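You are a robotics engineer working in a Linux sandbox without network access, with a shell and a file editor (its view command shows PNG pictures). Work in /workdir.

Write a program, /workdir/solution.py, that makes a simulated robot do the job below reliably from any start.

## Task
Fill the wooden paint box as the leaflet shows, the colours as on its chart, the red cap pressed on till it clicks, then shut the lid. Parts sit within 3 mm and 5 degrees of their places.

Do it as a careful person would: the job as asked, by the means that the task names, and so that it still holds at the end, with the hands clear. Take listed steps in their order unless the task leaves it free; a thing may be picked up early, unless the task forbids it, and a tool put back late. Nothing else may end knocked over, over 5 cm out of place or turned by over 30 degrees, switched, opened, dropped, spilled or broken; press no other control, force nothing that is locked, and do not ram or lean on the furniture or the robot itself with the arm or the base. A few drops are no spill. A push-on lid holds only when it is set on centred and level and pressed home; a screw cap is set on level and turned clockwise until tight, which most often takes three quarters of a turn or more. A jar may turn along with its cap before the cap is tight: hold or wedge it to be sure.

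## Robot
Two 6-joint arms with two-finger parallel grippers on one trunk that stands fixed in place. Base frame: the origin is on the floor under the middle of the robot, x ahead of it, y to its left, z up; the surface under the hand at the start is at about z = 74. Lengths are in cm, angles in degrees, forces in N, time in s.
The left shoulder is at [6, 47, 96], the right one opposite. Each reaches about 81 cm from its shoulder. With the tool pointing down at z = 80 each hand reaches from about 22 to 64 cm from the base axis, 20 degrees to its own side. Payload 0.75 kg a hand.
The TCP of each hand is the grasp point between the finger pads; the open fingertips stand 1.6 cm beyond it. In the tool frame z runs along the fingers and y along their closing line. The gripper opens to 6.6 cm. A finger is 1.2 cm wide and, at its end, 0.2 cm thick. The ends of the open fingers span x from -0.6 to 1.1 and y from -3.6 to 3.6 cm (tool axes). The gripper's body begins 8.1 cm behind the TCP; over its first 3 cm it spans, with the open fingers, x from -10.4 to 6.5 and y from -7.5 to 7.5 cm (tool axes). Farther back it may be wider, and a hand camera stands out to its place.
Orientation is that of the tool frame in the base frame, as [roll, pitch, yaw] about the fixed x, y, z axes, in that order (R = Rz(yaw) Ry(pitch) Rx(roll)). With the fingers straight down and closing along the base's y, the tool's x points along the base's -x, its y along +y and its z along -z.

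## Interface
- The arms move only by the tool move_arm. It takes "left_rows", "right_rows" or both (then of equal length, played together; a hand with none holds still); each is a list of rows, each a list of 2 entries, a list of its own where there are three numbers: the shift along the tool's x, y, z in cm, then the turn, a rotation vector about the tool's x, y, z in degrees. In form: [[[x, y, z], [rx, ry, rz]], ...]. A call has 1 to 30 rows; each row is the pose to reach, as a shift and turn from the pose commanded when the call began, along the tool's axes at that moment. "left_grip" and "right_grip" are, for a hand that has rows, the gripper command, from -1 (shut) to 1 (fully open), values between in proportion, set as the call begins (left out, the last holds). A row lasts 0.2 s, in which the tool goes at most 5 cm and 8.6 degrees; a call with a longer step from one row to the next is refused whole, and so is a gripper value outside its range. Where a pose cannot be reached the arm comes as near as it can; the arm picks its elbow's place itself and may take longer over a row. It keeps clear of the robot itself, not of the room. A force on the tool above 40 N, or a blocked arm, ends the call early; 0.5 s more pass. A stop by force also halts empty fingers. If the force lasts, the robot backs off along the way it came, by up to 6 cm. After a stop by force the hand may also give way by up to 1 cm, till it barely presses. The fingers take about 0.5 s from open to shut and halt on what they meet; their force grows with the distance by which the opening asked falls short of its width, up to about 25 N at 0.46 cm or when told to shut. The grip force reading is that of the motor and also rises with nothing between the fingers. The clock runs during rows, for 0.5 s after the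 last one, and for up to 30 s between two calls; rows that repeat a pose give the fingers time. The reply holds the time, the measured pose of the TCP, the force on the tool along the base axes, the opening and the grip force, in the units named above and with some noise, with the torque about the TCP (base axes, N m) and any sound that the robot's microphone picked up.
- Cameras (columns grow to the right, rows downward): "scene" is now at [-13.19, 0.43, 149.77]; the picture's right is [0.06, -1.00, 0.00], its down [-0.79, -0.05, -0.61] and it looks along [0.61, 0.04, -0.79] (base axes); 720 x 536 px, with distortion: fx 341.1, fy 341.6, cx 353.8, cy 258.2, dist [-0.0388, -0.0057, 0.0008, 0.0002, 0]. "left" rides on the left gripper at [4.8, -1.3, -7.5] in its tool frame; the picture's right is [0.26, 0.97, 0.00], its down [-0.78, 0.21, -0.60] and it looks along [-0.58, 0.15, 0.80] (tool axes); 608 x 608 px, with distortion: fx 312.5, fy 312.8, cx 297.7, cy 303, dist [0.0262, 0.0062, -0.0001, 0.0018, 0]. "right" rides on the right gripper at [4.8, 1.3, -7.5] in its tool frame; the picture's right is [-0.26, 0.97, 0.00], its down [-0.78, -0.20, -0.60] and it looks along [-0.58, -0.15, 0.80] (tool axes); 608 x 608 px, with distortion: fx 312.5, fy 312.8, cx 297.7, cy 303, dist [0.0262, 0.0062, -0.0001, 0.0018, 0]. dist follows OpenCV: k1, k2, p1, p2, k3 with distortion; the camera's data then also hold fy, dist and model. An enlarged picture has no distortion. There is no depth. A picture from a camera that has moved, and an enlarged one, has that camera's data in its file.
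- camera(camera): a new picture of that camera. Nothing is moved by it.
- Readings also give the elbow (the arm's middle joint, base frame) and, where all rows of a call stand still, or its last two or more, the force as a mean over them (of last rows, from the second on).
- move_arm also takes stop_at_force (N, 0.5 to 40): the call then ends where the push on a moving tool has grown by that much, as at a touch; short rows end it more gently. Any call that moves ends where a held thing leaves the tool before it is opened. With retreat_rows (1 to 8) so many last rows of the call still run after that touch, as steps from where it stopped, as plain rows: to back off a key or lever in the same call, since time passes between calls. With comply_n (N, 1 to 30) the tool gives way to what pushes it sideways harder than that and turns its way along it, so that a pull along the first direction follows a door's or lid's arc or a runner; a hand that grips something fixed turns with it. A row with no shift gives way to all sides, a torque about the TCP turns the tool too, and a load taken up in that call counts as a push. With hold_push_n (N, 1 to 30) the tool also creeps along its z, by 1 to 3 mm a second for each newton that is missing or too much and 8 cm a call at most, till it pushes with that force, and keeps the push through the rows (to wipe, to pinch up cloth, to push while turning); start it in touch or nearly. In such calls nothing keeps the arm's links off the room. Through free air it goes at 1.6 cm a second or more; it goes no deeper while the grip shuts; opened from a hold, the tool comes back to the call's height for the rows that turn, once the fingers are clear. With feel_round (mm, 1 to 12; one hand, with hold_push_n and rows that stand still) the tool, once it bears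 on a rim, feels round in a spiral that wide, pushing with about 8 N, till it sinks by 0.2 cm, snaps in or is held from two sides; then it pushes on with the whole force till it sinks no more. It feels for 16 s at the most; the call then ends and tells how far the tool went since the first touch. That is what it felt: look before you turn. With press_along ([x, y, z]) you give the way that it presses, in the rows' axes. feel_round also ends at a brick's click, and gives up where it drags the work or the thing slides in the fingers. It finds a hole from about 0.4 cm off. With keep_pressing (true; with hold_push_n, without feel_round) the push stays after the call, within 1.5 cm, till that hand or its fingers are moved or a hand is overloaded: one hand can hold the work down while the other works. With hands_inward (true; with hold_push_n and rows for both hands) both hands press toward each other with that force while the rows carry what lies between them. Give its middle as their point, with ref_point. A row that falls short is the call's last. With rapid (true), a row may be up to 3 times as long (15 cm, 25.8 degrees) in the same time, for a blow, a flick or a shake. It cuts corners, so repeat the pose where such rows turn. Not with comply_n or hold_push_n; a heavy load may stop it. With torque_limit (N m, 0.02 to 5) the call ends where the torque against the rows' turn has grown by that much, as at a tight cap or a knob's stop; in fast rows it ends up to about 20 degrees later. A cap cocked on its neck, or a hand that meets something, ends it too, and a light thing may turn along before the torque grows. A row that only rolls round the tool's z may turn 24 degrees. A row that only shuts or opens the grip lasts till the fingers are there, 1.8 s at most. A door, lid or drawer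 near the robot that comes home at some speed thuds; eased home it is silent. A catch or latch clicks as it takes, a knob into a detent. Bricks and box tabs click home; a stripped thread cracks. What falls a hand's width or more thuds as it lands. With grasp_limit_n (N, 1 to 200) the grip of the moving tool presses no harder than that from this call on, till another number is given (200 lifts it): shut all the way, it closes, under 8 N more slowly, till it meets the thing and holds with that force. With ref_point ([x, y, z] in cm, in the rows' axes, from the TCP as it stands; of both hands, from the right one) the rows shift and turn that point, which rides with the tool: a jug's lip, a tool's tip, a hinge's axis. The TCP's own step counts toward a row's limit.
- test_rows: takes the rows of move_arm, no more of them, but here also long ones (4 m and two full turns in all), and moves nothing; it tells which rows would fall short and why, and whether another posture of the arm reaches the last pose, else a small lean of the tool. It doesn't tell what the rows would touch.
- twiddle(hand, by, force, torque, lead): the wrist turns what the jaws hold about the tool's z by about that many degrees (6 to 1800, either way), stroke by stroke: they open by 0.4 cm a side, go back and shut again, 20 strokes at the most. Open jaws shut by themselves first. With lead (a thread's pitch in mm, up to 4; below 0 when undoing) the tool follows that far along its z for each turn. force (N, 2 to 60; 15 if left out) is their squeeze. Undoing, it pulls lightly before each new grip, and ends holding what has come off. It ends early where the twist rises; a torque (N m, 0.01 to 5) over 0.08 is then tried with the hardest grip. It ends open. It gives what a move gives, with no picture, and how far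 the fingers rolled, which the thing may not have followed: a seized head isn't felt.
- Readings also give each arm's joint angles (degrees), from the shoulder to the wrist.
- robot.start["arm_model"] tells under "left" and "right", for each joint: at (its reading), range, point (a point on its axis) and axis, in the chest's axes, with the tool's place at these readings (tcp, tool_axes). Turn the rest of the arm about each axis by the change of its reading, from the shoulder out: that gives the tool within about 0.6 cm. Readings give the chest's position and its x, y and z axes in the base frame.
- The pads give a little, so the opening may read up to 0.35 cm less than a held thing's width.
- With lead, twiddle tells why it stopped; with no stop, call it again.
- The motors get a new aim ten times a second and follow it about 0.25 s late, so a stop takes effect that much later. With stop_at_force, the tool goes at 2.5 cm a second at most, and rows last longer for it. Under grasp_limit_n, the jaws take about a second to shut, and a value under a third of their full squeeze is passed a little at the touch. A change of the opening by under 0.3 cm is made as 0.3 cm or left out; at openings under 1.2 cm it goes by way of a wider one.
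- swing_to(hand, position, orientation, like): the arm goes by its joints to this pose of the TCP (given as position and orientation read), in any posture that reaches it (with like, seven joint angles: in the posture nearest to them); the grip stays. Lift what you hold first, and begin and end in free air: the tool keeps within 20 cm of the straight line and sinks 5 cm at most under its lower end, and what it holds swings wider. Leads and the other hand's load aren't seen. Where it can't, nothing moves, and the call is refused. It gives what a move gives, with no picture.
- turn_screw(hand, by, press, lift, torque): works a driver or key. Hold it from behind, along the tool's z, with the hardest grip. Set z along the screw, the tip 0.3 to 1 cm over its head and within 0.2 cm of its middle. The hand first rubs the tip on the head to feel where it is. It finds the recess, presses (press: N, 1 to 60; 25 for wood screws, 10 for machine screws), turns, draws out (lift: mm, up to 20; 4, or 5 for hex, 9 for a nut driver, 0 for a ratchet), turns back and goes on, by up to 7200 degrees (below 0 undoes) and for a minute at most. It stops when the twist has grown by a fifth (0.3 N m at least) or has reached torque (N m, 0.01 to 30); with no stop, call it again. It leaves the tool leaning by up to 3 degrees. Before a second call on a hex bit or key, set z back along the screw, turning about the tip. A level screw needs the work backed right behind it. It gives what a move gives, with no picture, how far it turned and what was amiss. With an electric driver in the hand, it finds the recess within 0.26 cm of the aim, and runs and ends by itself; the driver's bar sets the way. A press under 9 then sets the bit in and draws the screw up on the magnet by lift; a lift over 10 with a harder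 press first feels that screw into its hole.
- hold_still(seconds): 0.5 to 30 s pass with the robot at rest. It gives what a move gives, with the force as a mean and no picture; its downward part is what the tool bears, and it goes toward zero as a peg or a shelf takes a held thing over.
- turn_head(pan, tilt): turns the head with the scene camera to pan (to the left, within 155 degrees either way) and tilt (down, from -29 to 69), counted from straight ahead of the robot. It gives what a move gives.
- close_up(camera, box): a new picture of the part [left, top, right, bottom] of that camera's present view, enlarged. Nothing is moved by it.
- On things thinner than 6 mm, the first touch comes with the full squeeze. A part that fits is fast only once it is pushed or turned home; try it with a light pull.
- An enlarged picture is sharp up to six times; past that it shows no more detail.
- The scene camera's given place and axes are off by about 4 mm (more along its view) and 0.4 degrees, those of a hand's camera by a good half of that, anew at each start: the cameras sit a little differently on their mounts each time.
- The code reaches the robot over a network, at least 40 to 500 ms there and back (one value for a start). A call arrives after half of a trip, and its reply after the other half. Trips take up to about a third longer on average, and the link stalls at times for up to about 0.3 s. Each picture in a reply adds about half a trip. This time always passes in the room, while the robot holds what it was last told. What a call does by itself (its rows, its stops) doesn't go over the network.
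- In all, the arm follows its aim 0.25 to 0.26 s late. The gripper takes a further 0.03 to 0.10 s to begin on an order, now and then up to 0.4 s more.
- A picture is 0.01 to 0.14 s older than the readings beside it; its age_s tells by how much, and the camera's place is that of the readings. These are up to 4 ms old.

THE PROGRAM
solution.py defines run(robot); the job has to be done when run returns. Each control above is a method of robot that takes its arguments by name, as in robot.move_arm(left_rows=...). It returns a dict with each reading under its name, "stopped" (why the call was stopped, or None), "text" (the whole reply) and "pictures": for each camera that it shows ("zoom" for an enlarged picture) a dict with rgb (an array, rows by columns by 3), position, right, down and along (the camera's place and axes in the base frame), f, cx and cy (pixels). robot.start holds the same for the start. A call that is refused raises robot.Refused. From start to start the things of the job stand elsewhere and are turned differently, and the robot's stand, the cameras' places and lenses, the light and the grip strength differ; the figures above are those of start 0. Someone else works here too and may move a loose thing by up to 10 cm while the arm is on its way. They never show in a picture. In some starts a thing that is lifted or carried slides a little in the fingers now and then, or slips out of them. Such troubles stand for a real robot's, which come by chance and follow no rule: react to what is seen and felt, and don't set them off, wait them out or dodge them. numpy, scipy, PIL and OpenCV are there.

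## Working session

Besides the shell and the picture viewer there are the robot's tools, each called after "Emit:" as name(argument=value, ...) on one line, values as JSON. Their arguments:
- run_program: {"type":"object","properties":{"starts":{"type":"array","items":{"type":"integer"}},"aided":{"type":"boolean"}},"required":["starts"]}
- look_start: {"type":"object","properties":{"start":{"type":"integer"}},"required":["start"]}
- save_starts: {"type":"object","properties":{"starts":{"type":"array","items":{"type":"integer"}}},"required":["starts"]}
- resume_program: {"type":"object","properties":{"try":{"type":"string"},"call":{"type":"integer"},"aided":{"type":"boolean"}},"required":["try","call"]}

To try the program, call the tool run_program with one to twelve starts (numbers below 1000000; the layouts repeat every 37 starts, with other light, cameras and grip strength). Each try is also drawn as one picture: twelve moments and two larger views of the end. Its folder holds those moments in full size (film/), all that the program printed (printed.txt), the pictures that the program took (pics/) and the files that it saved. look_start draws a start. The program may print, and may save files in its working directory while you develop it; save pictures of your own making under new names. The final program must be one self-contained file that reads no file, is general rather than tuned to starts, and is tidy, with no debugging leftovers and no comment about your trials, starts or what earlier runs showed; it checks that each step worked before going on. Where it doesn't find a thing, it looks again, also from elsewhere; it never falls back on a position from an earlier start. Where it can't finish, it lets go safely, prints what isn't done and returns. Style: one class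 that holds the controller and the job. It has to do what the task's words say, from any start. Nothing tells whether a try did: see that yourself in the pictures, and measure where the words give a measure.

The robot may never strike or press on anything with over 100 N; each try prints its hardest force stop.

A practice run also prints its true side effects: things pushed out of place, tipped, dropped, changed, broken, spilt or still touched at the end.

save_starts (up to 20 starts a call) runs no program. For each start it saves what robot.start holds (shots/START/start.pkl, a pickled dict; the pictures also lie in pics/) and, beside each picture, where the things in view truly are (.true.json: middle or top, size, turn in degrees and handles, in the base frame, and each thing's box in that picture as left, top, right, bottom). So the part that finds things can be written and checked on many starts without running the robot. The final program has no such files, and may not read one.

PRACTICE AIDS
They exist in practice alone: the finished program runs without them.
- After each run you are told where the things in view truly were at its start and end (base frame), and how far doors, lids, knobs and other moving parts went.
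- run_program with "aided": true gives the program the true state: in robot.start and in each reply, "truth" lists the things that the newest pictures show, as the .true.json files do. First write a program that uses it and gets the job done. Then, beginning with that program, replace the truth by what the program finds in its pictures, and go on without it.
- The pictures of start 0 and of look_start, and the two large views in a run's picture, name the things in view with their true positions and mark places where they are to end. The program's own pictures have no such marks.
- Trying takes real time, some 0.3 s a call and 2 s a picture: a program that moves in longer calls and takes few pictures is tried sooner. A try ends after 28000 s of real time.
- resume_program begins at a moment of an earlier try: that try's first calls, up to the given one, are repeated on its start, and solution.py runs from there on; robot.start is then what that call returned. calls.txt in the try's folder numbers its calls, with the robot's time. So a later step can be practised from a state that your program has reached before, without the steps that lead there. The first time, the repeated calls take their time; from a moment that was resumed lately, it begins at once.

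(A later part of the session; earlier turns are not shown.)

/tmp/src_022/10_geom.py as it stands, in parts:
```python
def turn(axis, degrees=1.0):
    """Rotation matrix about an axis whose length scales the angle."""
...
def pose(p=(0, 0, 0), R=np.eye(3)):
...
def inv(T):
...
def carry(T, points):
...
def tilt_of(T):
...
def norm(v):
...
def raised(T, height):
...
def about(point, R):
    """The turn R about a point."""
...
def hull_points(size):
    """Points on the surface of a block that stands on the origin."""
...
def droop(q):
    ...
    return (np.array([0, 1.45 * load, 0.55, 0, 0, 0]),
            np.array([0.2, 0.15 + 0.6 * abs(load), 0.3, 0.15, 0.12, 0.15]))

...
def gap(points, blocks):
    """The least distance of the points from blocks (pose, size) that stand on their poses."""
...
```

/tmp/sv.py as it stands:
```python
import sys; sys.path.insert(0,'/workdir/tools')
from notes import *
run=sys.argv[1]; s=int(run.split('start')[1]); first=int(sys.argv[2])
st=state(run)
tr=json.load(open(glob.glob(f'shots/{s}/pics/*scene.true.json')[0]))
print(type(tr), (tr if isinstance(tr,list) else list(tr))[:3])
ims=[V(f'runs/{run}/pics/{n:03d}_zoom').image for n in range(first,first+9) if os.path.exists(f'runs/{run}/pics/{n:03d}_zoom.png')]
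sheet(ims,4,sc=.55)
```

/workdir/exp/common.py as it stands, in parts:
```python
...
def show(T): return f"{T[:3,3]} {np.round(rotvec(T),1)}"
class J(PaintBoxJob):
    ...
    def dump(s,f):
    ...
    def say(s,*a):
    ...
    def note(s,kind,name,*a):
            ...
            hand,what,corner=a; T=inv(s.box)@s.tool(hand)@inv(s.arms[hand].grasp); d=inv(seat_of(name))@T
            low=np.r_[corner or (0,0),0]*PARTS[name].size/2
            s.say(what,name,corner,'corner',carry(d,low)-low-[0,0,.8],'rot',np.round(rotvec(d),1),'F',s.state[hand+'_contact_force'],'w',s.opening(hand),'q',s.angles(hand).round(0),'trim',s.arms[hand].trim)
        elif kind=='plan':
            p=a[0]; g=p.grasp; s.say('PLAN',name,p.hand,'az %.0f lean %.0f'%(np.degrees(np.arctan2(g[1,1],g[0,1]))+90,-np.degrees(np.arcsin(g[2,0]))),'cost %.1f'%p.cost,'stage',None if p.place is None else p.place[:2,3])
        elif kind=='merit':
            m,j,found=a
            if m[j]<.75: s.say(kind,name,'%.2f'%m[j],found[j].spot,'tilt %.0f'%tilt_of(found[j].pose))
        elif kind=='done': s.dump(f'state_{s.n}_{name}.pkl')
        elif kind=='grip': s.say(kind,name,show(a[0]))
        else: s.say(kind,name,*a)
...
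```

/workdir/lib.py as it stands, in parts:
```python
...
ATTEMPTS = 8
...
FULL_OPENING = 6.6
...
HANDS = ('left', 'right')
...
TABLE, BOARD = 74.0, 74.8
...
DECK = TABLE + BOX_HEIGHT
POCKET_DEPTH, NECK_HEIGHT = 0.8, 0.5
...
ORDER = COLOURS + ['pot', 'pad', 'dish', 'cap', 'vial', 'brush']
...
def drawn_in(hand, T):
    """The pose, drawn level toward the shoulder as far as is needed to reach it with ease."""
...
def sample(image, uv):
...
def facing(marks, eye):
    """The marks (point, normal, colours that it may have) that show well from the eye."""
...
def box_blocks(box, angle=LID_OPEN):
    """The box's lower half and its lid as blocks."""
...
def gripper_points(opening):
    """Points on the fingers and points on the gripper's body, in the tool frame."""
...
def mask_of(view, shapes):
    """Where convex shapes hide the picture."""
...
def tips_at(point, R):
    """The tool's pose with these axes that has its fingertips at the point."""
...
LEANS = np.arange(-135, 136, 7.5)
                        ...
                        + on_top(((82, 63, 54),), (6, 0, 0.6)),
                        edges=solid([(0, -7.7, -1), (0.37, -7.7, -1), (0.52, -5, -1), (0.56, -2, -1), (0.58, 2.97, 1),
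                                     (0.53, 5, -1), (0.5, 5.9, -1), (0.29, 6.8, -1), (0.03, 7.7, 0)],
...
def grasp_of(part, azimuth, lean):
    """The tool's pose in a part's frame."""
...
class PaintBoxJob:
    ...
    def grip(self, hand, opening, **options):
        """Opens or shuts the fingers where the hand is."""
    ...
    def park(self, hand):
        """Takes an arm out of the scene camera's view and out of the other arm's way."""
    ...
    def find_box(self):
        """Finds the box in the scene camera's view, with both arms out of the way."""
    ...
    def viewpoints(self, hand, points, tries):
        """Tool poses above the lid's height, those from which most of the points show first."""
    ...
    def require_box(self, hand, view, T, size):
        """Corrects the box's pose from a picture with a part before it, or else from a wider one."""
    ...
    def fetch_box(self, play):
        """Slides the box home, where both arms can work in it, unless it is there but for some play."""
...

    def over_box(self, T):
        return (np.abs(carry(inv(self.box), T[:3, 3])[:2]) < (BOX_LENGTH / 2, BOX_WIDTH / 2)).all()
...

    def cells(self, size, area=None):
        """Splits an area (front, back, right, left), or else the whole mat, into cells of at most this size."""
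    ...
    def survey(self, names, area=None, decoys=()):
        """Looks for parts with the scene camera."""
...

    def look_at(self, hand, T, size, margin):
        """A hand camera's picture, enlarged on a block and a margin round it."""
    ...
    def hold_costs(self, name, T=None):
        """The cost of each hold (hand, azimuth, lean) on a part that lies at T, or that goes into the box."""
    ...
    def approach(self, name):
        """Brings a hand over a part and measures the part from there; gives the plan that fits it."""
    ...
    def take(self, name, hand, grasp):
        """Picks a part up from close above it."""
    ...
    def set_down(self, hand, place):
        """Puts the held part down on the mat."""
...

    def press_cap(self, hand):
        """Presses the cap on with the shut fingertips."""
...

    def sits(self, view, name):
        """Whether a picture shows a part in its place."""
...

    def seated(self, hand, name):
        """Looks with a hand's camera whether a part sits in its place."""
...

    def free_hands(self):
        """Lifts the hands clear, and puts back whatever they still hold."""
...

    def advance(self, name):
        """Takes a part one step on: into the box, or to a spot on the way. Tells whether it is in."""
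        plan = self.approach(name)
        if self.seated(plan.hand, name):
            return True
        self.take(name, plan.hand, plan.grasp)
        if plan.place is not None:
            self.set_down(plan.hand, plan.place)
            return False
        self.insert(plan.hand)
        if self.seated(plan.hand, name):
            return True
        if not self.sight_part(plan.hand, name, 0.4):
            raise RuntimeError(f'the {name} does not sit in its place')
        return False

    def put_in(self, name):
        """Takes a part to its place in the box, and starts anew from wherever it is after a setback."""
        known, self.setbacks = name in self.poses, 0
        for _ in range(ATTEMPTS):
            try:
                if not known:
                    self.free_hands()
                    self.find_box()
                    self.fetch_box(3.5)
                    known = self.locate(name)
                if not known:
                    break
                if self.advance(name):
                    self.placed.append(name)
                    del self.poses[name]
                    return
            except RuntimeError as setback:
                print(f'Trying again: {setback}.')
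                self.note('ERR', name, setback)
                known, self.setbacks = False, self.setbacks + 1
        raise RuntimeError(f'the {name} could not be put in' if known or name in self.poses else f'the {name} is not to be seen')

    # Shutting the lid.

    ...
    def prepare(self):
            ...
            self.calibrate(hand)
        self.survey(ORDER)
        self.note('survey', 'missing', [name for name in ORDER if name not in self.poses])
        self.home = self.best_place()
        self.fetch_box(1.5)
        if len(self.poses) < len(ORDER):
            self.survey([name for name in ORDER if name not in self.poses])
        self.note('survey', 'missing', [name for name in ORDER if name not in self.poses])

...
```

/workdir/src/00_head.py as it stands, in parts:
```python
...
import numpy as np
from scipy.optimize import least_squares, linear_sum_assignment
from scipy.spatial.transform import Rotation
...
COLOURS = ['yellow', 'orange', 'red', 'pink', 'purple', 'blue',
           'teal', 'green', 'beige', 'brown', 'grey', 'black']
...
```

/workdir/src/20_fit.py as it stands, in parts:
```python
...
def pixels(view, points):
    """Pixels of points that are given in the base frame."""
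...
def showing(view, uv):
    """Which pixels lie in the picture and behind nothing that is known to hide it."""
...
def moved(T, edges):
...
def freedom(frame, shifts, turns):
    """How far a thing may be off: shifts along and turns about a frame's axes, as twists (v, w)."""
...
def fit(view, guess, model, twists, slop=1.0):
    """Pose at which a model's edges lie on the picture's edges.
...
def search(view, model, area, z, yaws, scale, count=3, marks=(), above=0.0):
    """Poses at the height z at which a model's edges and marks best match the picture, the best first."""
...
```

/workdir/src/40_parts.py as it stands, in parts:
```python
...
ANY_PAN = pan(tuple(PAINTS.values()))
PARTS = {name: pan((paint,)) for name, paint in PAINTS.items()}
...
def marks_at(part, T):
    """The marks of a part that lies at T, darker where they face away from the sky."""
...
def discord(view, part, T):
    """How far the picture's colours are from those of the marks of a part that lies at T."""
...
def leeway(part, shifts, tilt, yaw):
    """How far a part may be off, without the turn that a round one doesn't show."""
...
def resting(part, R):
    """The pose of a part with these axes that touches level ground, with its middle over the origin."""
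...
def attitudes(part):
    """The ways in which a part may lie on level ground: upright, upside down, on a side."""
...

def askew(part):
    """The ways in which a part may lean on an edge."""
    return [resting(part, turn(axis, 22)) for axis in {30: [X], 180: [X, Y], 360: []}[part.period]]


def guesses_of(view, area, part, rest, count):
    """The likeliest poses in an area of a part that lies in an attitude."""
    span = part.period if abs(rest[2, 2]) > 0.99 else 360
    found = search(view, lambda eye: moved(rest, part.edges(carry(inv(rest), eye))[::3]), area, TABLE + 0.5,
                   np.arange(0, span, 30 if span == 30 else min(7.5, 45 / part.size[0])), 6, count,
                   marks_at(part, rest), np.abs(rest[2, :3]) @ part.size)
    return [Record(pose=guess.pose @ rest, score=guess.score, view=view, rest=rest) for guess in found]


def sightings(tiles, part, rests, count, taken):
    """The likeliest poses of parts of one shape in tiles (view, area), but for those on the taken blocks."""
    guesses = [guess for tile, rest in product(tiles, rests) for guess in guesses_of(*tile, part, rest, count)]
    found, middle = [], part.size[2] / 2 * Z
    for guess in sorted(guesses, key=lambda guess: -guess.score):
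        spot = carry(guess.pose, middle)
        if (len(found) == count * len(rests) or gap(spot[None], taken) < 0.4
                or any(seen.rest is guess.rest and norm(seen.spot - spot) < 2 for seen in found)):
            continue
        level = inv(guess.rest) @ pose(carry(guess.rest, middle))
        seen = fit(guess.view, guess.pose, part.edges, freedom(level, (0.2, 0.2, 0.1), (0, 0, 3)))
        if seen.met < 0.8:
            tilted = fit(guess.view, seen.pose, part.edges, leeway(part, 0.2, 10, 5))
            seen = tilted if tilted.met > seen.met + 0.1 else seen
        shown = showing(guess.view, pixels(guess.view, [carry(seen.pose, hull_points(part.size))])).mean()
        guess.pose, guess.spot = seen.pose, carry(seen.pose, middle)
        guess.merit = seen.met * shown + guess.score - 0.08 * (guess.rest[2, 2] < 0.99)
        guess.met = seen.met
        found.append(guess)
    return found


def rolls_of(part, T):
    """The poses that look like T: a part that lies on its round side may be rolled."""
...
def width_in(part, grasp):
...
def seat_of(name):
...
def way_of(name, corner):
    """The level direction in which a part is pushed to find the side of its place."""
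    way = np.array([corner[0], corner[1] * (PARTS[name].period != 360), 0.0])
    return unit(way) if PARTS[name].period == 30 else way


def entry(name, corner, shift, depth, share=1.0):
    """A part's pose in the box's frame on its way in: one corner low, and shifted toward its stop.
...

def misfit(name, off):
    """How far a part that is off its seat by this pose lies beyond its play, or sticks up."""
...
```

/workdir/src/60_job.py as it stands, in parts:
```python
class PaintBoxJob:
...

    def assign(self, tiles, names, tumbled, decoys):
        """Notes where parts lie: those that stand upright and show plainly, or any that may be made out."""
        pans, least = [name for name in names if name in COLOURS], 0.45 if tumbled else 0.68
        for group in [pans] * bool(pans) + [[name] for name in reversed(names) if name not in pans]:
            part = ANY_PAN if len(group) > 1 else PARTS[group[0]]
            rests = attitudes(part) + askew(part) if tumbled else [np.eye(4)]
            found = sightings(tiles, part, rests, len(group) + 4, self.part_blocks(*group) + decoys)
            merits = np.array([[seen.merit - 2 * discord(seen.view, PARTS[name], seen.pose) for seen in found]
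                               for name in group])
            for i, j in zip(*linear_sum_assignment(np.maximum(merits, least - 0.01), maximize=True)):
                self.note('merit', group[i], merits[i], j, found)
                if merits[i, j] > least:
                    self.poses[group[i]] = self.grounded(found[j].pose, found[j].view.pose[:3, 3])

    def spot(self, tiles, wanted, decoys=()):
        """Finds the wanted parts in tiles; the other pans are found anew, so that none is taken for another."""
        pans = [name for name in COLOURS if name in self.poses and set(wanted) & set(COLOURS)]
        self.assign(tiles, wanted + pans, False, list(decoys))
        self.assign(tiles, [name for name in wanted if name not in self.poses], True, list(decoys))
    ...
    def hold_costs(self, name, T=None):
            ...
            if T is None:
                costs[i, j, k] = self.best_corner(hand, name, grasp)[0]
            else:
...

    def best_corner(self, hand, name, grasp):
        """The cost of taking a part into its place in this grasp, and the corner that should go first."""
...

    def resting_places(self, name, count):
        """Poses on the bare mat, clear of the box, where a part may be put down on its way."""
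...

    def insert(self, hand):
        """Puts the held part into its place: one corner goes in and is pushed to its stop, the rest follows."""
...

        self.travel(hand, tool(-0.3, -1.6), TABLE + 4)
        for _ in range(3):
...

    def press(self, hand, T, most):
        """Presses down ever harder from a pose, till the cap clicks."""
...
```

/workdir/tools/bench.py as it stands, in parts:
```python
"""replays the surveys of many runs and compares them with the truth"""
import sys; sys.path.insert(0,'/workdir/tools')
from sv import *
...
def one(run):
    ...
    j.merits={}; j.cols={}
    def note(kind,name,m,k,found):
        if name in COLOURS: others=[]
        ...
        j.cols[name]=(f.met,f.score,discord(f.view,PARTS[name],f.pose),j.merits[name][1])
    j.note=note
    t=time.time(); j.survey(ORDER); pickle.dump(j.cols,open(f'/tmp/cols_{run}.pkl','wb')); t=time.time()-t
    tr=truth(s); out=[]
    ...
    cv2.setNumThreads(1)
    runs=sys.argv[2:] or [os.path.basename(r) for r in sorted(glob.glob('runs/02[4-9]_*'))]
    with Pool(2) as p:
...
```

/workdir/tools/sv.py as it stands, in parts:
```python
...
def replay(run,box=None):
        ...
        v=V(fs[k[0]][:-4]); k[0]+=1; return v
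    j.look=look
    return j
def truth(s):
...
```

```bash
cd /workdir; cp -r src /tmp/src_bak_027; python3 - <<'E'
import re
def sub(f,a,b):
    s=open(f).read(); assert s.count(a)==1,(f,a,s.count(a)); open(f,'w').write(s.replace(a,b))
def between_marks(f,a,b,new):
    s=open(f).read(); i=s.index(a); j=s.index(b,i); open(f,'w').write(s[:i]+new+s[j:])
sub('src/10_geom.py','np.array([0.2, 0.15 + 0.6 * abs(load), 0.3, 0.15, 0.12, 0.15])','np.array([0.27, 0.15 + 0.6 * abs(load), 0.33, 0.15, 0.12, 0.15])')
between_marks('src/40_parts.py','def entry(name','def misfit','''def low_corner(name, corner):
    """The point of a part that goes first: a corner that finds the pocket's wall, or the cap's side that hooks the neck."""
    return way_of(name, corner) * PARTS[name].size * (-0.5 if name == 'cap' else 0.5)


def depth_of(name):
    return NECK_HEIGHT if name == 'cap' else POCKET_DEPTH


def entry(name, corner, shift, depth, share=1.0):
    """A part's pose in the box's frame on its way in: shifted toward its stop, one corner at a depth, tilted by a share."""
    part, low = PARTS[name], low_corner(name, corner)
    rise = 0.6 if name == 'cap' else part.bite + 0.1
    tilt = turn(np.cross(Z, 2 * low * rise / np.square(part.size)), np.degrees(share))
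    return seat_of(name) @ pose(shift * way_of(name, corner) + (depth_of(name) - depth) * Z) @ about(low, tilt)


''')
f='src/60_job.py'
between_marks(f,'    def best_corner(','    def resting_places','''    def corners(self, hand, name, grasp):
        """The costs of taking a part into its place in this grasp, each with the corner that goes first."""
        points = gripper_points(width_in(PARTS[name], grasp) + 0.2)
        blocks = self.obstacles(name, 'deck', 'pot' if name == 'cap' else name)
        drift = self.box[:3, :3].T @ (self.box[:3, 3] - self.home[:3, 3])
        stages = (-0.3, PARTS[name].bite, 1), (0, depth_of(name) - 0.1, 1), (0.05, depth_of(name) - 0.1, 0.2)
        options = []
        for corner in product((1, -1), (1,) if PARTS[name].period == 360 else (1, -1)):
            poses = [self.box @ entry(name, corner, *stage) @ grasp for stage in stages]
            options.append((self.strain(hand, poses, points, blocks) + 0.15 * way_of(name, corner) @ drift, corner))
        return sorted(options)

''')
sub(f,'self.best_corner(hand, name, grasp)[0]','self.corners(hand, name, grasp)[0][0]')
sub('src/40_parts.py','''    way = np.array([corner[0], corner[1] * (PARTS[name].period != 360), 0.0])
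''','''    way = np.array([corner[0], corner[1] * (PARTS[name].period != 360), 0.0])
''')
between_marks(f,'    def insert(self','    def press(self','''    def enter(self, hand, corner):
        """Lowers a corner of the held part into its place, pushes it to its stop, sinks it and levels the part.

        Tells whether the part went all the way down.
        """
        arm, name = self.arms[hand], self.arms[hand].load
        bite, full, stop = PARTS[name].bite, depth_of(name), PARTS[name].play + 0.07
        way, low = way_of(name, corner), low_corner(name, corner)

        def tool(*stage):
            return self.box @ entry(name, corner, *stage) @ arm.grasp

        def glide(first, last, rows):
            """Goes between two stages of shift, depth, share of the tilt, sideways and downward push."""
            stages = np.linspace(first, last, rows)
            self.play(hand, [tool(*stage[:3]) for stage in stages],
                      [side * self.box[:3, :3] @ way - down * Z for side, down in stages[:, 3:]])
            return inv(self.box @ seat_of(name)) @ self.tool(hand) @ inv(arm.grasp)

        self.travel(hand, tool(-0.3, -1.6), TABLE + 3)
        self.sight_pocket(hand)
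        self.settle(hand, tool(-0.3, -0.3), 0.15, 3)
        self.note('stage', name, hand, 'over', corner)
        self.move(hand, tool(-0.3, bite), 0.2)
        self.settle(hand, tool(-0.3, bite), 0.1, 3)
        self.note('stage', name, hand, 'settled', corner)
        for push in (0.9, 1.8):
            glide((-0.15, bite, 1, push / 3, 0), (stop, bite + 0.05, 1, push, 0.5), 3)
            self.note('stage', name, hand, 'pushed', corner)
            off = glide((stop, bite + 0.15, 1, push, 1), (stop, full, 1, push, 3), 4)
            self.note('stage', name, hand, 'sunk', corner)
            miss = carry(off, low) - low
            if miss[2] < 0.25:
                off = glide((stop, full, 0.9, 0.9, 3.5), (0, full, 0, 0.3, 4), 8)
                self.note('stage', name, hand, 'seat', corner)
                break
            if (miss * np.sign(way)).max() > stop + 0.25:
                break
        if miss[2] >= 0.25 or off[2, 3] > full / 2 + 0.05:
            return False
        self.box = self.box @ pose(off[:3, 3] * (1, 1, 0))
        return True

    def insert(self, hand):
        """Puts the held part into its place, with another corner first if it doesn't go in."""
        arm, name = self.arms[hand], self.arms[hand].load
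        options = self.corners(hand, name, arm.grasp)
        options = [corner for cost, corner in options if cost <= options[0][0] + 5]
        for turns in (0, 0, 1, 2):
            if self.enter(hand, options[(turns + self.setbacks) % len(options)]):
                if name == 'cap':
                    self.press(hand, self.tool(hand), 24)
                return self.let_go(hand, 0.25)
            arm.trim[:] = 0
            self.move(hand, raised(self.tool(hand), 1.8), 0.6)
        raise RuntimeError(f'the {name} does not go into its place')

''')
sub('exp/common.py','''low=np.r_[corner or (0,0),0]*PARTS[name].size/2
            s.say(what,name,corner,'corner',carry(d,low)-low-[0,0,.8],''','''low=low_corner(name,corner)
            s.say(what,name,corner,'corner',carry(d,low)-low-[0,0,depth_of(name)],''')
E
cat > exp/e17.py <<'E'
def run(robot):
    j=J(robot); j.prepare(); j.note('done','ready')
    for name in ['yellow','orange','teal','green','beige','brown','grey','black','pad','dish']:
        try: j.put_in(name)
        except RuntimeError as e: j.say('FAIL',e); j.free_hands()
        j.note('done',name)
E
tools/build.sh exp/common.py exp/e17.py
```

```text
(no output)
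```

```bash
cd /workdir; python3 - <<'E'
import sys; sys.path.insert(0,'tools')
open('tools/ed.py','w').write('''def sub(f,a,b):
    s=open(f).read(); assert s.count(a)==1,(f,a,s.count(a)); open(f,'w').write(s.replace(a,b))
def span(f,a,b,new):
    s=open(f).read(); i=s.index(a); j=s.index(b,i); open(f,'w').write(s[:i]+new+s[j:])
J='src/60_job.py'; P='src/40_parts.py'; M='src/30_models.py'; F='src/20_fit.py'; G='src/10_geom.py'; H='src/00_head.py'
''')
from ed import *
sub(J,'self.travel(hand, tool(-0.3, -1.6), TABLE + 3)','self.travel(hand, tool(-0.3, -1.6), TABLE + 4)')
span(P,'def askew(part)','def rolls_of','''def askew(part):
    """The ways in which a part may lean on a board's edge."""
    axes = {30: [X], 180: [X, Y], 360: []}[part.period]
    return [raised(resting(part, turn(axis, degrees)), -0.5) for axis in axes for degrees in (15, 30)]


def guesses_of(view, area, part, rest, count):
    """The likeliest poses in an area of a part that lies in an attitude."""
    span = part.period if abs(rest[2, 2]) > 0.99 else 360
    found = search(view, lambda eye: moved(rest, part.edges(carry(inv(rest), eye))[::3]), area, TABLE + 0.5,
                   np.arange(0, span, 30 if span == 30 else min(7.5, 45 / part.size[0])), 6, count,
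                   marks_at(part, rest), carry(rest, hull_points(part.size))[:, 2].max())
    return [Record(pose=guess.pose @ rest, score=guess.score, view=view) for guess in found]


def sightings(tiles, part, rest, count, taken):
    """The likeliest poses in tiles (view, area) of parts of one shape and attitude, but for those on the taken blocks."""
    guesses = [guess for tile in tiles for guess in guesses_of(*tile, part, rest, count)]
    found, middle = [], part.size[2] / 2 * Z
    level = inv(rest) @ pose(carry(rest, middle))
    for guess in sorted(guesses, key=lambda guess: -guess.score):
        spot, view = carry(guess.pose, middle), guess.view
        if len(found) == count or gap(spot[None], taken) < 0.4 or any(norm(seen.spot - spot) < 2 for seen in found):
            continue
        seen = fit(view, guess.pose, part.edges, freedom(level, (0.2, 0.2, 0.1), (0, 0, 3)))
        if seen.met < 0.8:
            tilted = fit(view, seen.pose, part.edges, leeway(part, 0.2, 10, 5))
            seen = tilted if tilted.met > seen.met + 0.1 else seen
        shown = showing(view, pixels(view, [carry(seen.pose, hull_points(part.size))])).mean()
        rarity = np.interp(tilt_of(rest), (0, 15, 30, 90), (0, 0.06, 0.08, 0.25))
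        found.append(Record(pose=seen.pose, spot=carry(seen.pose, middle), view=view,
                            merit=seen.met * shown + guess.score - rarity))
    return found


''')
span(J,'    def assign(self','    def spot(self','''    def assign(self, tiles, names, tumbled, decoys):
        """Notes where parts lie: those that stand upright and show plainly, or any that may be made out."""
        pans, least = [name for name in names if name in COLOURS], 0.45 if tumbled else 0.68
        for group in [pans] * bool(pans) + [[name] for name in reversed(names) if name not in pans]:
            part = ANY_PAN if len(group) > 1 else PARTS[group[0]]
            rests = attitudes(part) + askew(part) if tumbled else [np.eye(4)]
            taken = self.part_blocks(*group) + decoys
            found = [seen for rest in rests for seen in sightings(tiles, part, rest, len(group) + 3, taken)]
            options = [(seen.merit - 2 * discord(seen.view, PARTS[name], seen.pose), name, seen)
                       for name, seen in product(group, found)]
            self.note('merit', group, options)
            chosen = {}
            for merit, name, seen in sorted(options, key=lambda option: -option[0]):
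                if merit > least and name not in chosen and all(norm(seen.spot - spot) > 2 for spot in chosen.values()):
                    chosen[name] = seen.spot
                    self.poses[name] = self.grounded(seen.pose, seen.view.pose[:3, 3])

''')
sub(H,'from scipy.optimize import least_squares, linear_sum_assignment','from scipy.optimize import least_squares')
span('exp/common.py',"        elif kind=='merit':","        elif kind=='done'","""        elif kind=='merit':
            for n in name:
                o=sorted((o for o in a[0] if o[1]==n),key=lambda o:-o[0])[:3]
                if o and o[0][0]<.75: s.say(kind,n,*['%.2f %s tilt %.0f |'%(m,f.spot,tilt_of(f.pose)) for m,_,f in o])
""")
span('tools/bench.py',"    def note(kind","    j.note=note","""    def note(kind,group,options):
        for n in group:
            o=sorted((o for o in options if o[1]==n),key=lambda o:-o[0])
            if o: j.merits[n]=(o[0][0],max([m for m,_,f in o if norm(f.spot-o[0][2].spot)>2],default=0))
""")
sub('tools/bench.py',"pickle.dump(j.cols,open(f'/tmp/cols_{run}.pkl','wb')); ","")
sub('tools/bench.py',"runs/02[4-9]_*","runs/02[4-7]_*")
E
tools/build.sh exp/common.py exp/e17.py; time OMP_NUM_THREADS=1 python3 tools/bench.py 0.7
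```

```text
024_start2 19s ['dish tilt 16', 'pot tilt 22'] beige:0.88/0.69 grey:0.80/0.74 brush:0.62/0.14
024_start22 20s ['pad tilt 26'] orange:0.70/0.54 pink:0.78/0.66 black:0.80/0.60 brush:0.55/-0.08
024_start33 30s ['vial MISSING'] yellow:0.53/0.21 orange:0.62/0.14 grey:0.82/0.70 vial:0.38/0.09 pad:0.59/0.42
024_start8 12s [] pink:0.78/0.63 brush:0.59/0.09 pot:0.70/0.29
025_start37 23s ['beige off 31.2', 'pad tilt 18', 'beige tilt 24'] beige:0.46/0.34 brush:0.56/0.05
025_start38 18s ['vial MISSING', 'brush MISSING', 'pad tilt 16', 'cap tilt 25'] black:0.88/0.74 brush:0.43/0.00 vial:0.17/0.04 cap:0.65/-0.09
025_start40 21s ['red MISSING', 'cap tilt 19', 'beige tilt 38'] red:0.22/0.19 purple:0.69/0.34 beige:0.55/0.46
025_start41 15s ['brush MISSING', 'cap tilt 22', 'pad tilt 13'] black:0.75/0.66 brush:0.37/-0.00 vial:0.62/0.08
025_start42 13s ['cap tilt 19'] yellow:0.71/0.56 red:0.69/0.39 pink:0.73/0.53 grey:0.74/0.59 brush:0.62/-0.17 pot:0.69/0.41
025_start43 24s ['green MISSING', 'pot tilt 21'] red:0.48/0.09 green:0.09/0.04 beige:0.80/0.60 brush:0.50/0.13
025_start44 13s [] brush:0.57/0.10
025_start46 10s [] black:0.76/0.72 brush:0.69/-0.00
025_start47 22s [] purple:0.69/0.48 teal:0.63/0.21 grey:0.78/0.62 brush:0.65/0.07
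025_start48 24s ['beige MISSING'] blue:0.66/0.13 beige:0.38/0.33 grey:0.72/0.58 brush:0.56/0.25
025_start50 10s [] brush:0.68/0.18
025_start51 34s ['brush MISSING', 'pad tilt 15'] orange:0.63/0.44 red:0.68/0.35 pink:0.59/0.26 purple:0.59/0.21 blue:0.68/0.21 beige:0.78/0.62 brown:0.59/0.36 black:0.64/0.21 brush:0.42/0.05 pot:0.66/0.27
026_start33 29s ['vial MISSING'] yellow:0.54/0.21 orange:0.62/0.13 grey:0.82/0.69 vial:0.38/0.13 pad:0.48/0.42
027_start49 13s [] yellow:0.70/0.53 pink:0.87/0.69 brush:0.63/0.11
027_start60 36s ['pad tilt 26', 'pot tilt 26'] yellow:0.69/0.47 pink:0.76/0.59 brush:0.64/0.13
real	3m27.084s
user	6m20.322s
sys	0m3.119s
```

```bash
cd /workdir; cat > tools/one.py <<'E'
"""one.py name runs...: the best sightings of a part"""
import sys; sys.path.insert(0,'/workdir/tools')
from bench import *
name=sys.argv[1]; ims=[]
for run in sys.argv[2:]:
    s=int(run.split('start')[1]); j=replay(run,start_box(run)); O=[]
    j.note=lambda k,g,o: O.extend(o)
    j.survey([name]); O.sort(key=lambda o:-o[0])
    for m,_,f in O[:1]:
        r=fit(f.view,f.pose,PARTS[name].edges,leeway(PARTS[name],.02,.1,.1))
        print(run,'%.2f'%m,'merit %.2f met %.2f disc %.2f'%(f.merit,r.met,discord(f.view,PARTS[name],f.pose)),f.spot,tilt_of(f.pose))
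        v=f.view; c=pixels(v,f.spot).astype(int); im=draw(v,r,sc=2); raw=draw(v,None,sc=2)
        for p,_,col in facing(marks_at(PARTS[name],f.pose),v.pose[:3,3]):
            uv=pixels(v,p); print('   ',sample(v.image,uv[None,None])[0,0].round(),col); cv2.circle(im,tuple((uv*2).astype(int).tolist()),3,(0,0,255),-1)
        for a in (raw,im): ims.append(cv2.getRectSubPix(a,(400,400),tuple(float(x) for x in c*2)))
sheet(ims,4)
E
OMP_NUM_THREADS=1 python3 tools/one.py brush 025_start38 025_start41 025_start51 025_start43
```

```text
025_start38 0.43 merit 0.54 met 0.67 disc 0.06 [ 59.66 -34.08  74.99] 0.0
    [59. 53. 55.] ((np.float64(56.0), np.float64(55.0), np.float64(58.0)),)
    [46. 43. 45.] ((np.float64(56.0), np.float64(55.0), np.float64(58.0)),)
    [189. 185. 173.] ((np.float64(250.0), np.float64(250.0), np.float64(250.0)), (np.float64(250.0), np.float64(245.0), np.float64(228.0)))
    [78. 59. 51.] ((np.float64(82.0), np.float64(63.0), np.float64(54.0)),)
025_start41 0.37 merit 0.42 met 0.66 disc 0.02 [ 53.23 -28.05  75.05] 1.2074182697257333e-06
    [245. 214. 173.] ((np.float64(56.0), np.float64(55.0), np.float64(58.0)),)
    [44. 43. 45.] ((np.float64(56.0), np.float64(55.0), np.float64(58.0)),)
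    [239. 236. 231.] ((np.float64(250.0), np.float64(250.0), np.float64(250.0)), (np.float64(250.0), np.float64(245.0), np.float64(228.0)))
    [80. 62. 52.] ((np.float64(82.0), np.float64(63.0), np.float64(54.0)),)
025_start51 0.42 merit 0.63 met 0.60 disc 0.11 [ 54.76 -24.51  75.11] 1.2074182697257333e-06
    [55. 45. 42.] ((np.float64(56.0), np.float64(55.0), np.float64(58.0)),)
    [52. 45. 43.] ((np.float64(56.0), np.float64(55.0), np.float64(58.0)),)
    [251. 234. 218.] ((np.float64(250.0), np.float64(250.0), np.float64(250.0)), (np.float64(250.0), np.float64(245.0), np.float64(228.0)))
    [90. 64. 51.] ((np.float64(82.0), np.float64(63.0), np.float64(54.0)),)
025_start43 0.50 merit 0.60 met 0.58 disc 0.05 [ 54.21 -23.98  75.13] 1.2074182697257333e-06
    [54. 50. 49.] ((np.float64(56.0), np.float64(55.0), np.float64(58.0)),)
    [42. 40. 41.] ((np.float64(56.0), np.float64(55.0), np.float64(58.0)),)
    [227. 225. 215.] ((np.float64(250.0), np.float64(250.0), np.float64(250.0)), (np.float64(250.0), np.float64(245.0), np.float64(228.0)))
    [72. 59. 47.] ((np.float64(82.0), np.float64(63.0), np.float64(54.0)),)
```

View /workdir/view/a.png

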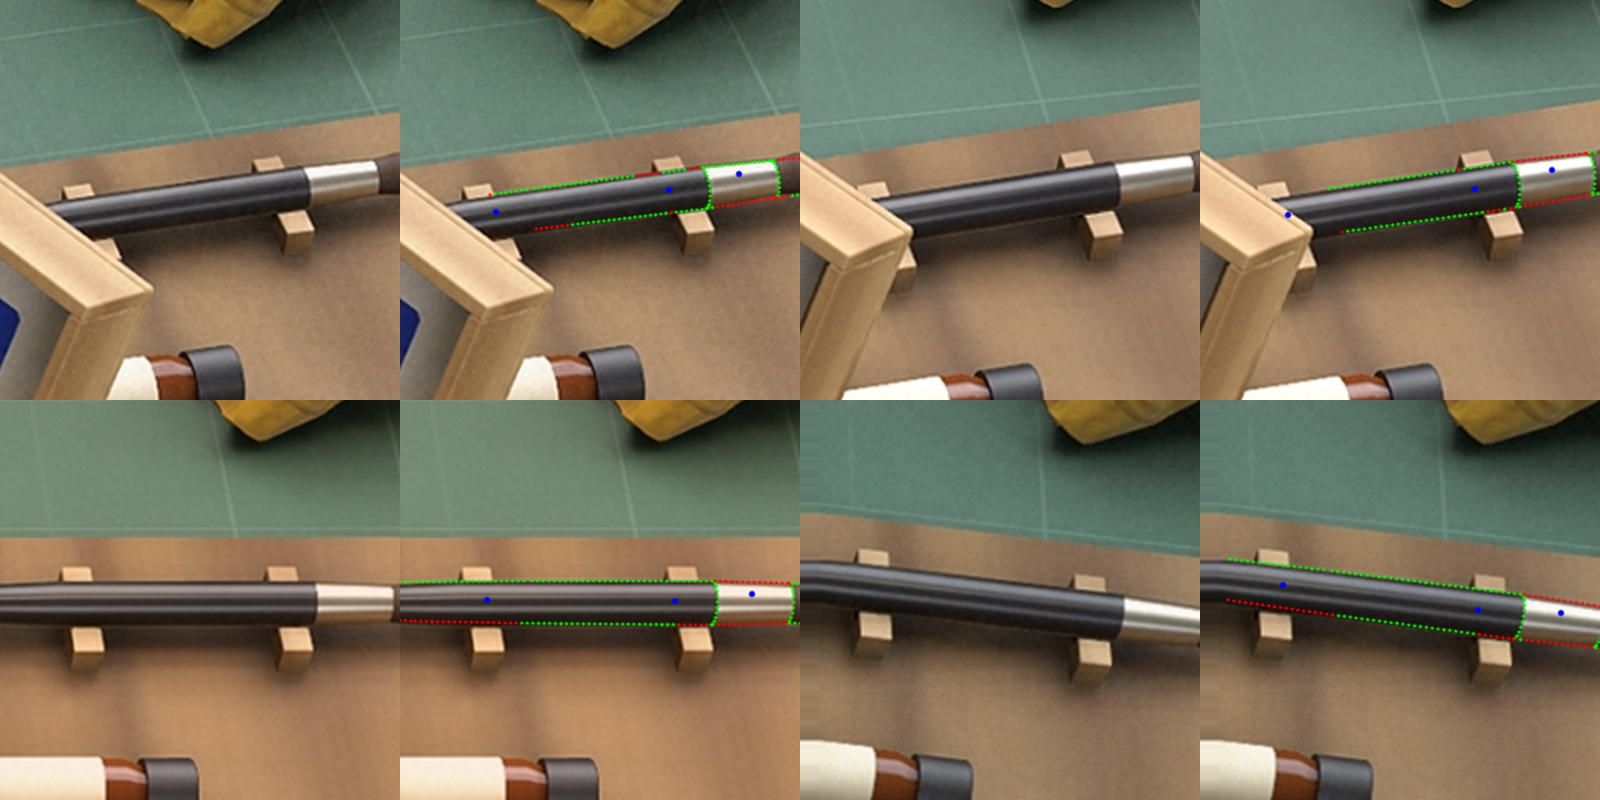

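```bash
cd /workdir; python3 - <<'E'
import sys; sys.path.insert(0,'tools')
from ed import *
sub(P,'(0.58, 2.97, 1),','(0.58, 2.97, 0),')
sub(J,'''        pans, least = [name for name in names if name in COLOURS], 0.45 if tumbled else 0.68
''','''        pans = [name for name in names if name in COLOURS]
''')
sub(J,'''            taken = self.part_blocks(*group) + decoys
''','''            least = 0.45 if len(rests) > 1 else 0.35 if tumbled else 0.68
            taken = self.part_blocks(*group) + decoys
''')
E
tools/build.sh exp/common.py exp/e17.py; OMP_NUM_THREADS=1 python3 tools/one.py vial 024_start33 025_start38;  OMP_NUM_THREADS=1 python3 tools/bench.py 0.7 025_start38 025_start41 025_start51 025_start43
```

```text
024_start33 0.38 merit 0.52 met 0.55 disc 0.07 [ 61.94 -24.88  75.38] 1.2074182697257333e-06
    [255. 255. 255.] ((np.float64(250.0), np.float64(245.0), np.float64(228.0)),)
    [255. 255. 255.] ((np.float64(250.0), np.float64(245.0), np.float64(228.0)),)
    [89. 89. 91.] ((np.float64(70.0), np.float64(71.0), np.float64(76.0)), (np.float64(130.0), np.float64(132.0), np.float64(138.0)))
025_start38 0.29 merit 0.54 met 0.44 disc 0.12 [61.25 31.52 75.37] 8.537736462515939e-07
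    [194. 189. 189.] ((np.float64(250.0), np.float64(245.0), np.float64(228.0)),)
    [195. 192. 188.] ((np.float64(250.0), np.float64(245.0), np.float64(228.0)),)
    [53. 67. 55.] ((np.float64(70.0), np.float64(71.0), np.float64(76.0)), (np.float64(130.0), np.float64(132.0), np.float64(138.0)))
025_start38 21s ['vial MISSING', 'pad tilt 16', 'cap tilt 25'] black:0.88/0.74 brush:0.52/-0.05 vial:0.17/0.03 cap:0.65/-0.09
025_start41 17s ['cap tilt 22', 'pad tilt 13'] black:0.75/0.66 brush:0.39/0.03 vial:0.62/0.08
025_start51 37s ['pad tilt 15'] orange:0.63/0.44 red:0.68/0.35 pink:0.59/0.26 purple:0.59/0.21 blue:0.68/0.21 beige:0.78/0.62 brown:0.59/0.36 black:0.64/0.21 brush:0.43/0.05 pot:0.66/0.27
025_start43 25s ['green MISSING', 'pot tilt 21'] red:0.48/0.09 green:0.09/0.04 beige:0.80/0.60 brush:0.52/0.22
```

View /workdir/view/a.png

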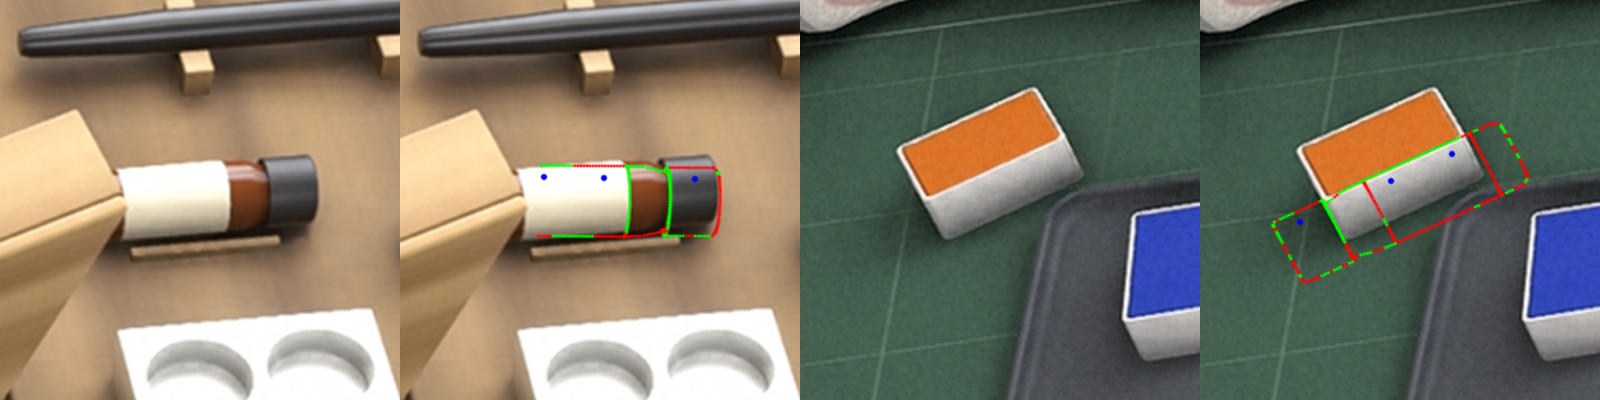

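```bash
cd /workdir; python3 - <<'E'
import sys; sys.path.insert(0,'tools')
from ed import *
span(J,'    def spot(self','    def over_box','''    def spot(self, tiles, wanted, decoys=(), tumbled=True):
        """Finds the wanted parts in tiles, and tells whether it found all.

        The other pans are found anew, so that none is taken for another.
        """
        pans = [name for name in COLOURS if name in self.poses and name not in wanted and set(wanted) & set(COLOURS)]
        self.assign(tiles, wanted + pans, False, list(decoys))
        if tumbled:
            self.assign(tiles, [name for name in wanted if name not in self.poses], True, list(decoys))
        return all(name in self.poses for name in wanted)

''')
span(J,'    def cells(self','    def look_at','''    def cells(self, size):
        """Splits the mat into cells (front, back, right, left) of at most this size."""
        room = self.room
        xs, ys = (np.linspace(low, high, int((high - low) / size) + 2)
                  for low, high in ((room.front - 3, room.front + 35), (room.right - 35, room.left + 32)))
        return [(*x, *y) for x, y in product(zip(xs, xs[1:]), zip(ys, ys[1:]))]

    def tile(self, camera, cell):
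        """A picture of a cell, with what the lid hides marked in it."""
        view = self.look(camera, np.array(list(product(np.add(cell[:2], (-3, 3)), np.add(cell[2:], (-3, 3)), [DECK]))))
        lid, size = box_blocks(self.box)[1]
        view.hidden = np.maximum(view.hidden, mask_of(view, [carry(lid, hull_points(size))]))
        return view, cell

    def survey(self, names, decoys=()):
        """Looks for parts all over the mat with the scene camera; tells whether it found all."""
        for hand in HANDS:
            self.park(hand)
        return self.spot([self.tile('scene', cell) for cell in self.cells(27)], names, decoys)

    def overlook(self, points):
        """Takes the hand that gets the best view of the points over them, and gives that hand, if any."""
        options = [option for hand in HANDS for option in self.viewpoints(hand, points, 600)[:1]]
        best = max(options, key=lambda option: option.share, default=None)
        if best is None or best.share < 0.3:
            return None
        self.park(HANDS[best.hand == 'left'])
        self.travel(best.hand, best.pose, TABLE + 8, opening=FULL_OPENING)
        return best.hand

    def scout(self, name, cell, decoys):
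        """Looks for a part in a cell with a hand's camera; tells whether it found it."""
        hand = self.overlook(np.array(list(product(np.linspace(*cell[:2], 4), np.linspace(*cell[2:], 4), [DECK]))))
        return hand is not None and self.spot([self.tile(hand, cell)], [name], decoys)

    def locate(self, name):
        """Looks for a part again: round where it was, all over the mat, and cell by cell from the hands."""
        x, y = self.poses.pop(name, self.box)[:2, 3]
        decoys = [(T, (1, 1, 3)) for other, T in self.refuted if other == name]
        cells = sorted(self.cells(13), key=lambda cell: np.hypot(np.mean(cell[:2]) - x, np.mean(cell[2:]) - y))
        return (self.spot([self.tile('scene', (x - 13, x + 13, y - 13, y + 13))], [name], decoys, tumbled=False)
                or self.scout(name, (x - 6, x + 6, y - 6, y + 6), decoys[:-1])
                or len(decoys) < 4 and self.survey([name], decoys)
                or any(self.scout(name, cell, decoys) for cell in cells))

''')
span(J,'    def press_cap(self','    def sits','''    def press_cap(self):
        """Presses the cap on with the shut fingertips."""
        cap, costs = PARTS['cap'], self.hold_costs('cap')
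        side, azimuth, lean = np.unravel_index(costs.argmin(), costs.shape)
        hand, axes = HANDS[side], self.box @ grasp_of(cap, cap.azimuths[azimuth], LEANS[lean])
        self.park(HANDS[1 - side])
        self.travel(hand, tips_at(carry(self.box @ seat_of('cap'), (cap.size[2] + 3) * Z), axes), opening=FULL_OPENING)
        self.require_box(hand, self.look(hand), self.box @ seat_of('cap'), cap.size)
        top = tips_at(carry(self.box @ seat_of('cap'), cap.size[2] * Z), axes)
        self.grip(hand, 0, grasp_limit_n=200)
        self.settle(hand, raised(top, 1))
        self.move(hand, top, 0.4)
        self.press(hand, top, 36)
        self.move(hand, drawn_in(hand, raised(top, 3)), 1.0)

''')
span(J,'    def seated(self','    def free_hands','''    def seated(self, name, hand=None):
        """Looks whether a part sits in its place, with the given hand's camera or from a hand brought over it."""
        seat, size = self.box @ seat_of(name), PARTS[name].size
        if norm(self.poses[name][:3, 3] - seat[:3, 3]) > 1.5:
            return False
        hand = hand or self.overlook(carry(seat, hull_points(np.add(size, (5, 5, 0)))))
        if hand is None:
            raise RuntimeError(f'the place of the {name} is out of sight')
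        view = self.look_at(hand, seat, size, 3.5)
        self.require_box(hand, view, self.poses[name], size)
        return self.sits(view, name)

''')
span(J,'    def advance(self','    # Shutting the lid','''    def advance(self, name):
        """Takes a part one step on: into the box, or to a spot on the way. Tells whether it is in."""
        if self.seated(name):
            return True
        plan = self.approach(name)
        self.take(name, plan.hand, plan.grasp)
        if plan.place is not None:
            self.set_down(plan.hand, plan.place)
            return False
        self.insert(plan.hand)
        return self.seated(name, plan.hand)

    def put_in(self, name):
        """Takes a part to its place in the box, and starts anew from wherever it is after a setback."""
        known, self.setbacks = name in self.poses, 0
        for _ in range(ATTEMPTS):
            try:
                if not known:
                    self.free_hands()
                    self.find_box()
                    self.fetch_box(3.5)
                    known = self.locate(name)
                if not known:
                    raise LookupError
                if self.advance(name):
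                    if name == 'cap' and not self.clicked:
                        self.press_cap()
                    self.placed.append(name)
                    del self.poses[name]
                    return
            except RuntimeError as setback:
                print(f'Trying again: {setback}.')
                self.note('ERR', name, setback)
                known, self.setbacks = False, self.setbacks + 1
        raise RuntimeError(f'the {name} could not be put in' if name in self.poses else f'the {name} is not to be seen')

''')
sub(J,'''                if not known:
                    raise LookupError
''','''                if not known:
                    break
''')
sub(J,'''        options = [corner for cost, corner in options if cost <= options[0][0] + 5]
''','''        options = [corner for cost, corner in options if cost <= options[0][0] + 5]
        self.clicked &= name != 'cap'
''')
sub(J,'''        if len(self.poses) < len(ORDER):
            self.survey([name for name in ORDER if name not in self.poses])
''','''        self.survey(ORDER)
''')
sub('tools/sv.py',"    j.look=look\n","    j.look=look; j.park=lambda h:None\n")
E
cat > exp/e19.py <<'E'
def run(robot):
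    j=J(robot); j.prepare(); j.note('done','ready')
    for name in ['pot','pad','grey','brush']:
        T=j.poses.pop(name); x,y=T[:2,3]
        ok=j.scout(name,(x-5,x+7,y-7,y+5),[])
        j.say('SCOUT',name,ok,show(inv(T)@j.poses[name]) if ok else '')
        j.poses.setdefault(name,T)
    for name in ['yellow','teal','brown','black','pot','pad','dish','cap','vial','brush']:
        try: j.put_in(name)
        except RuntimeError as e: j.say('FAIL',e); j.free_hands()
        j.note('done',name)
    j.clicked=False; j.press_cap()
    for name in ['brown','pad','cap','vial','brush']:
        if name in j.placed:
            j.placed.remove(name); j.poses[name]=j.box@seat_of(name); j.say('INSPECT',name,j.seated(name)); j.placed.append(name); del j.poses[name]
E
tools/build.sh exp/common.py exp/e19.py
```

```text
(no output)
```

Emit:
run_program(starts=[60])

```text
start 60: the program ran to its end; ended at 883 s after 456 calls; force stops 0; side effects: none; picture: runs/029_start60/film.png
truly, at the start (base frame, cm): wooden paint box middle [49.1, -6.3, 74.8], turned -73.0 degrees; yellow paint pan middle [32.2, 16.2, 75.2], turned -92.0 degrees; orange paint pan middle [45.8, 22.1, 75.2], turned 159.0 degrees; red paint pan middle [46.0, 16.2, 75.2], turned -88.0 degrees; pink paint pan middle [32.2, 22.0, 75.2], turned -93.0 degrees; purple paint pan middle [46.0, 27.8, 75.2], turned -95.0 degrees; blue paint pan middle [44.6, 34.5, 74.8], turned -70.0 degrees; teal paint pan middle [30.7, 34.1, 74.8], turned -3.0 degrees; green paint pan middle [39.1, 16.2, 75.2], turned -90.0 degrees; beige paint pan middle [52.9, 16.2, 75.2], turned -86.0 degrees; brown paint pan middle [52.8, 28.8, 75.2], turned -12.0 degrees; grey paint pan middle [38.8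, 26.5, 75.2], turned 134.0 degrees; black paint pan middle [26.2, 29.1, 74.8], turned -7.0 degrees; mixing dish middle [43.5, -40.5, 75.6], turned 101.0 degrees; lifting pad middle [25.7, -31.0, 75.3], turned -171.0 degrees; water pot middle [35.1, -44.9, 75.5], turned -146.0 degrees
truly, at the end (base frame, cm): wooden paint box middle [36.8, -3.4, 74.8], turned -124.0 degrees; yellow paint pan middle [46.8, 3.5, 75.7], turned 56.0 degrees; orange paint pan middle [45.8, 22.3, 75.2], turned 159.0 degrees; red paint pan middle [46.0, 16.4, 75.2], turned -88.0 degrees; pink paint pan middle [32.2, 22.2, 75.2], turned -93.0 degrees; purple paint pan middle [46.0, 28.0, 75.2], turned -95.0 degrees; blue paint pan middle [44.6, 34.5, 74.8], turned -70.0 degrees; teal paint pan middle [42.4, 6.5, 75.7], turned -124.0 degrees; green paint pan middle [39.1, 16.4, 75.2], turned -90.0 degrees; beige paint pan middle [52.9, 16.3, 75.2], turned -86.0 degrees; brown paint pan middle [37.5, -0.8, 75.7], turned 56.0 degrees; grey paint pan middle [38.9, 26.7, 75.2], turned 133.0 degrees; black paint pan middle [34.3, -5.5, 75.7], turned 56.0 degrees; mixing dish middle [35.4, -13.4, 75.7], turned -124.0 degrees; lifting pad middle [29.8, -12.2, 75.8], turned -124.0 degrees; water pot middle [32.2, -8.8, 75.9], turned 134.0 degrees
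```

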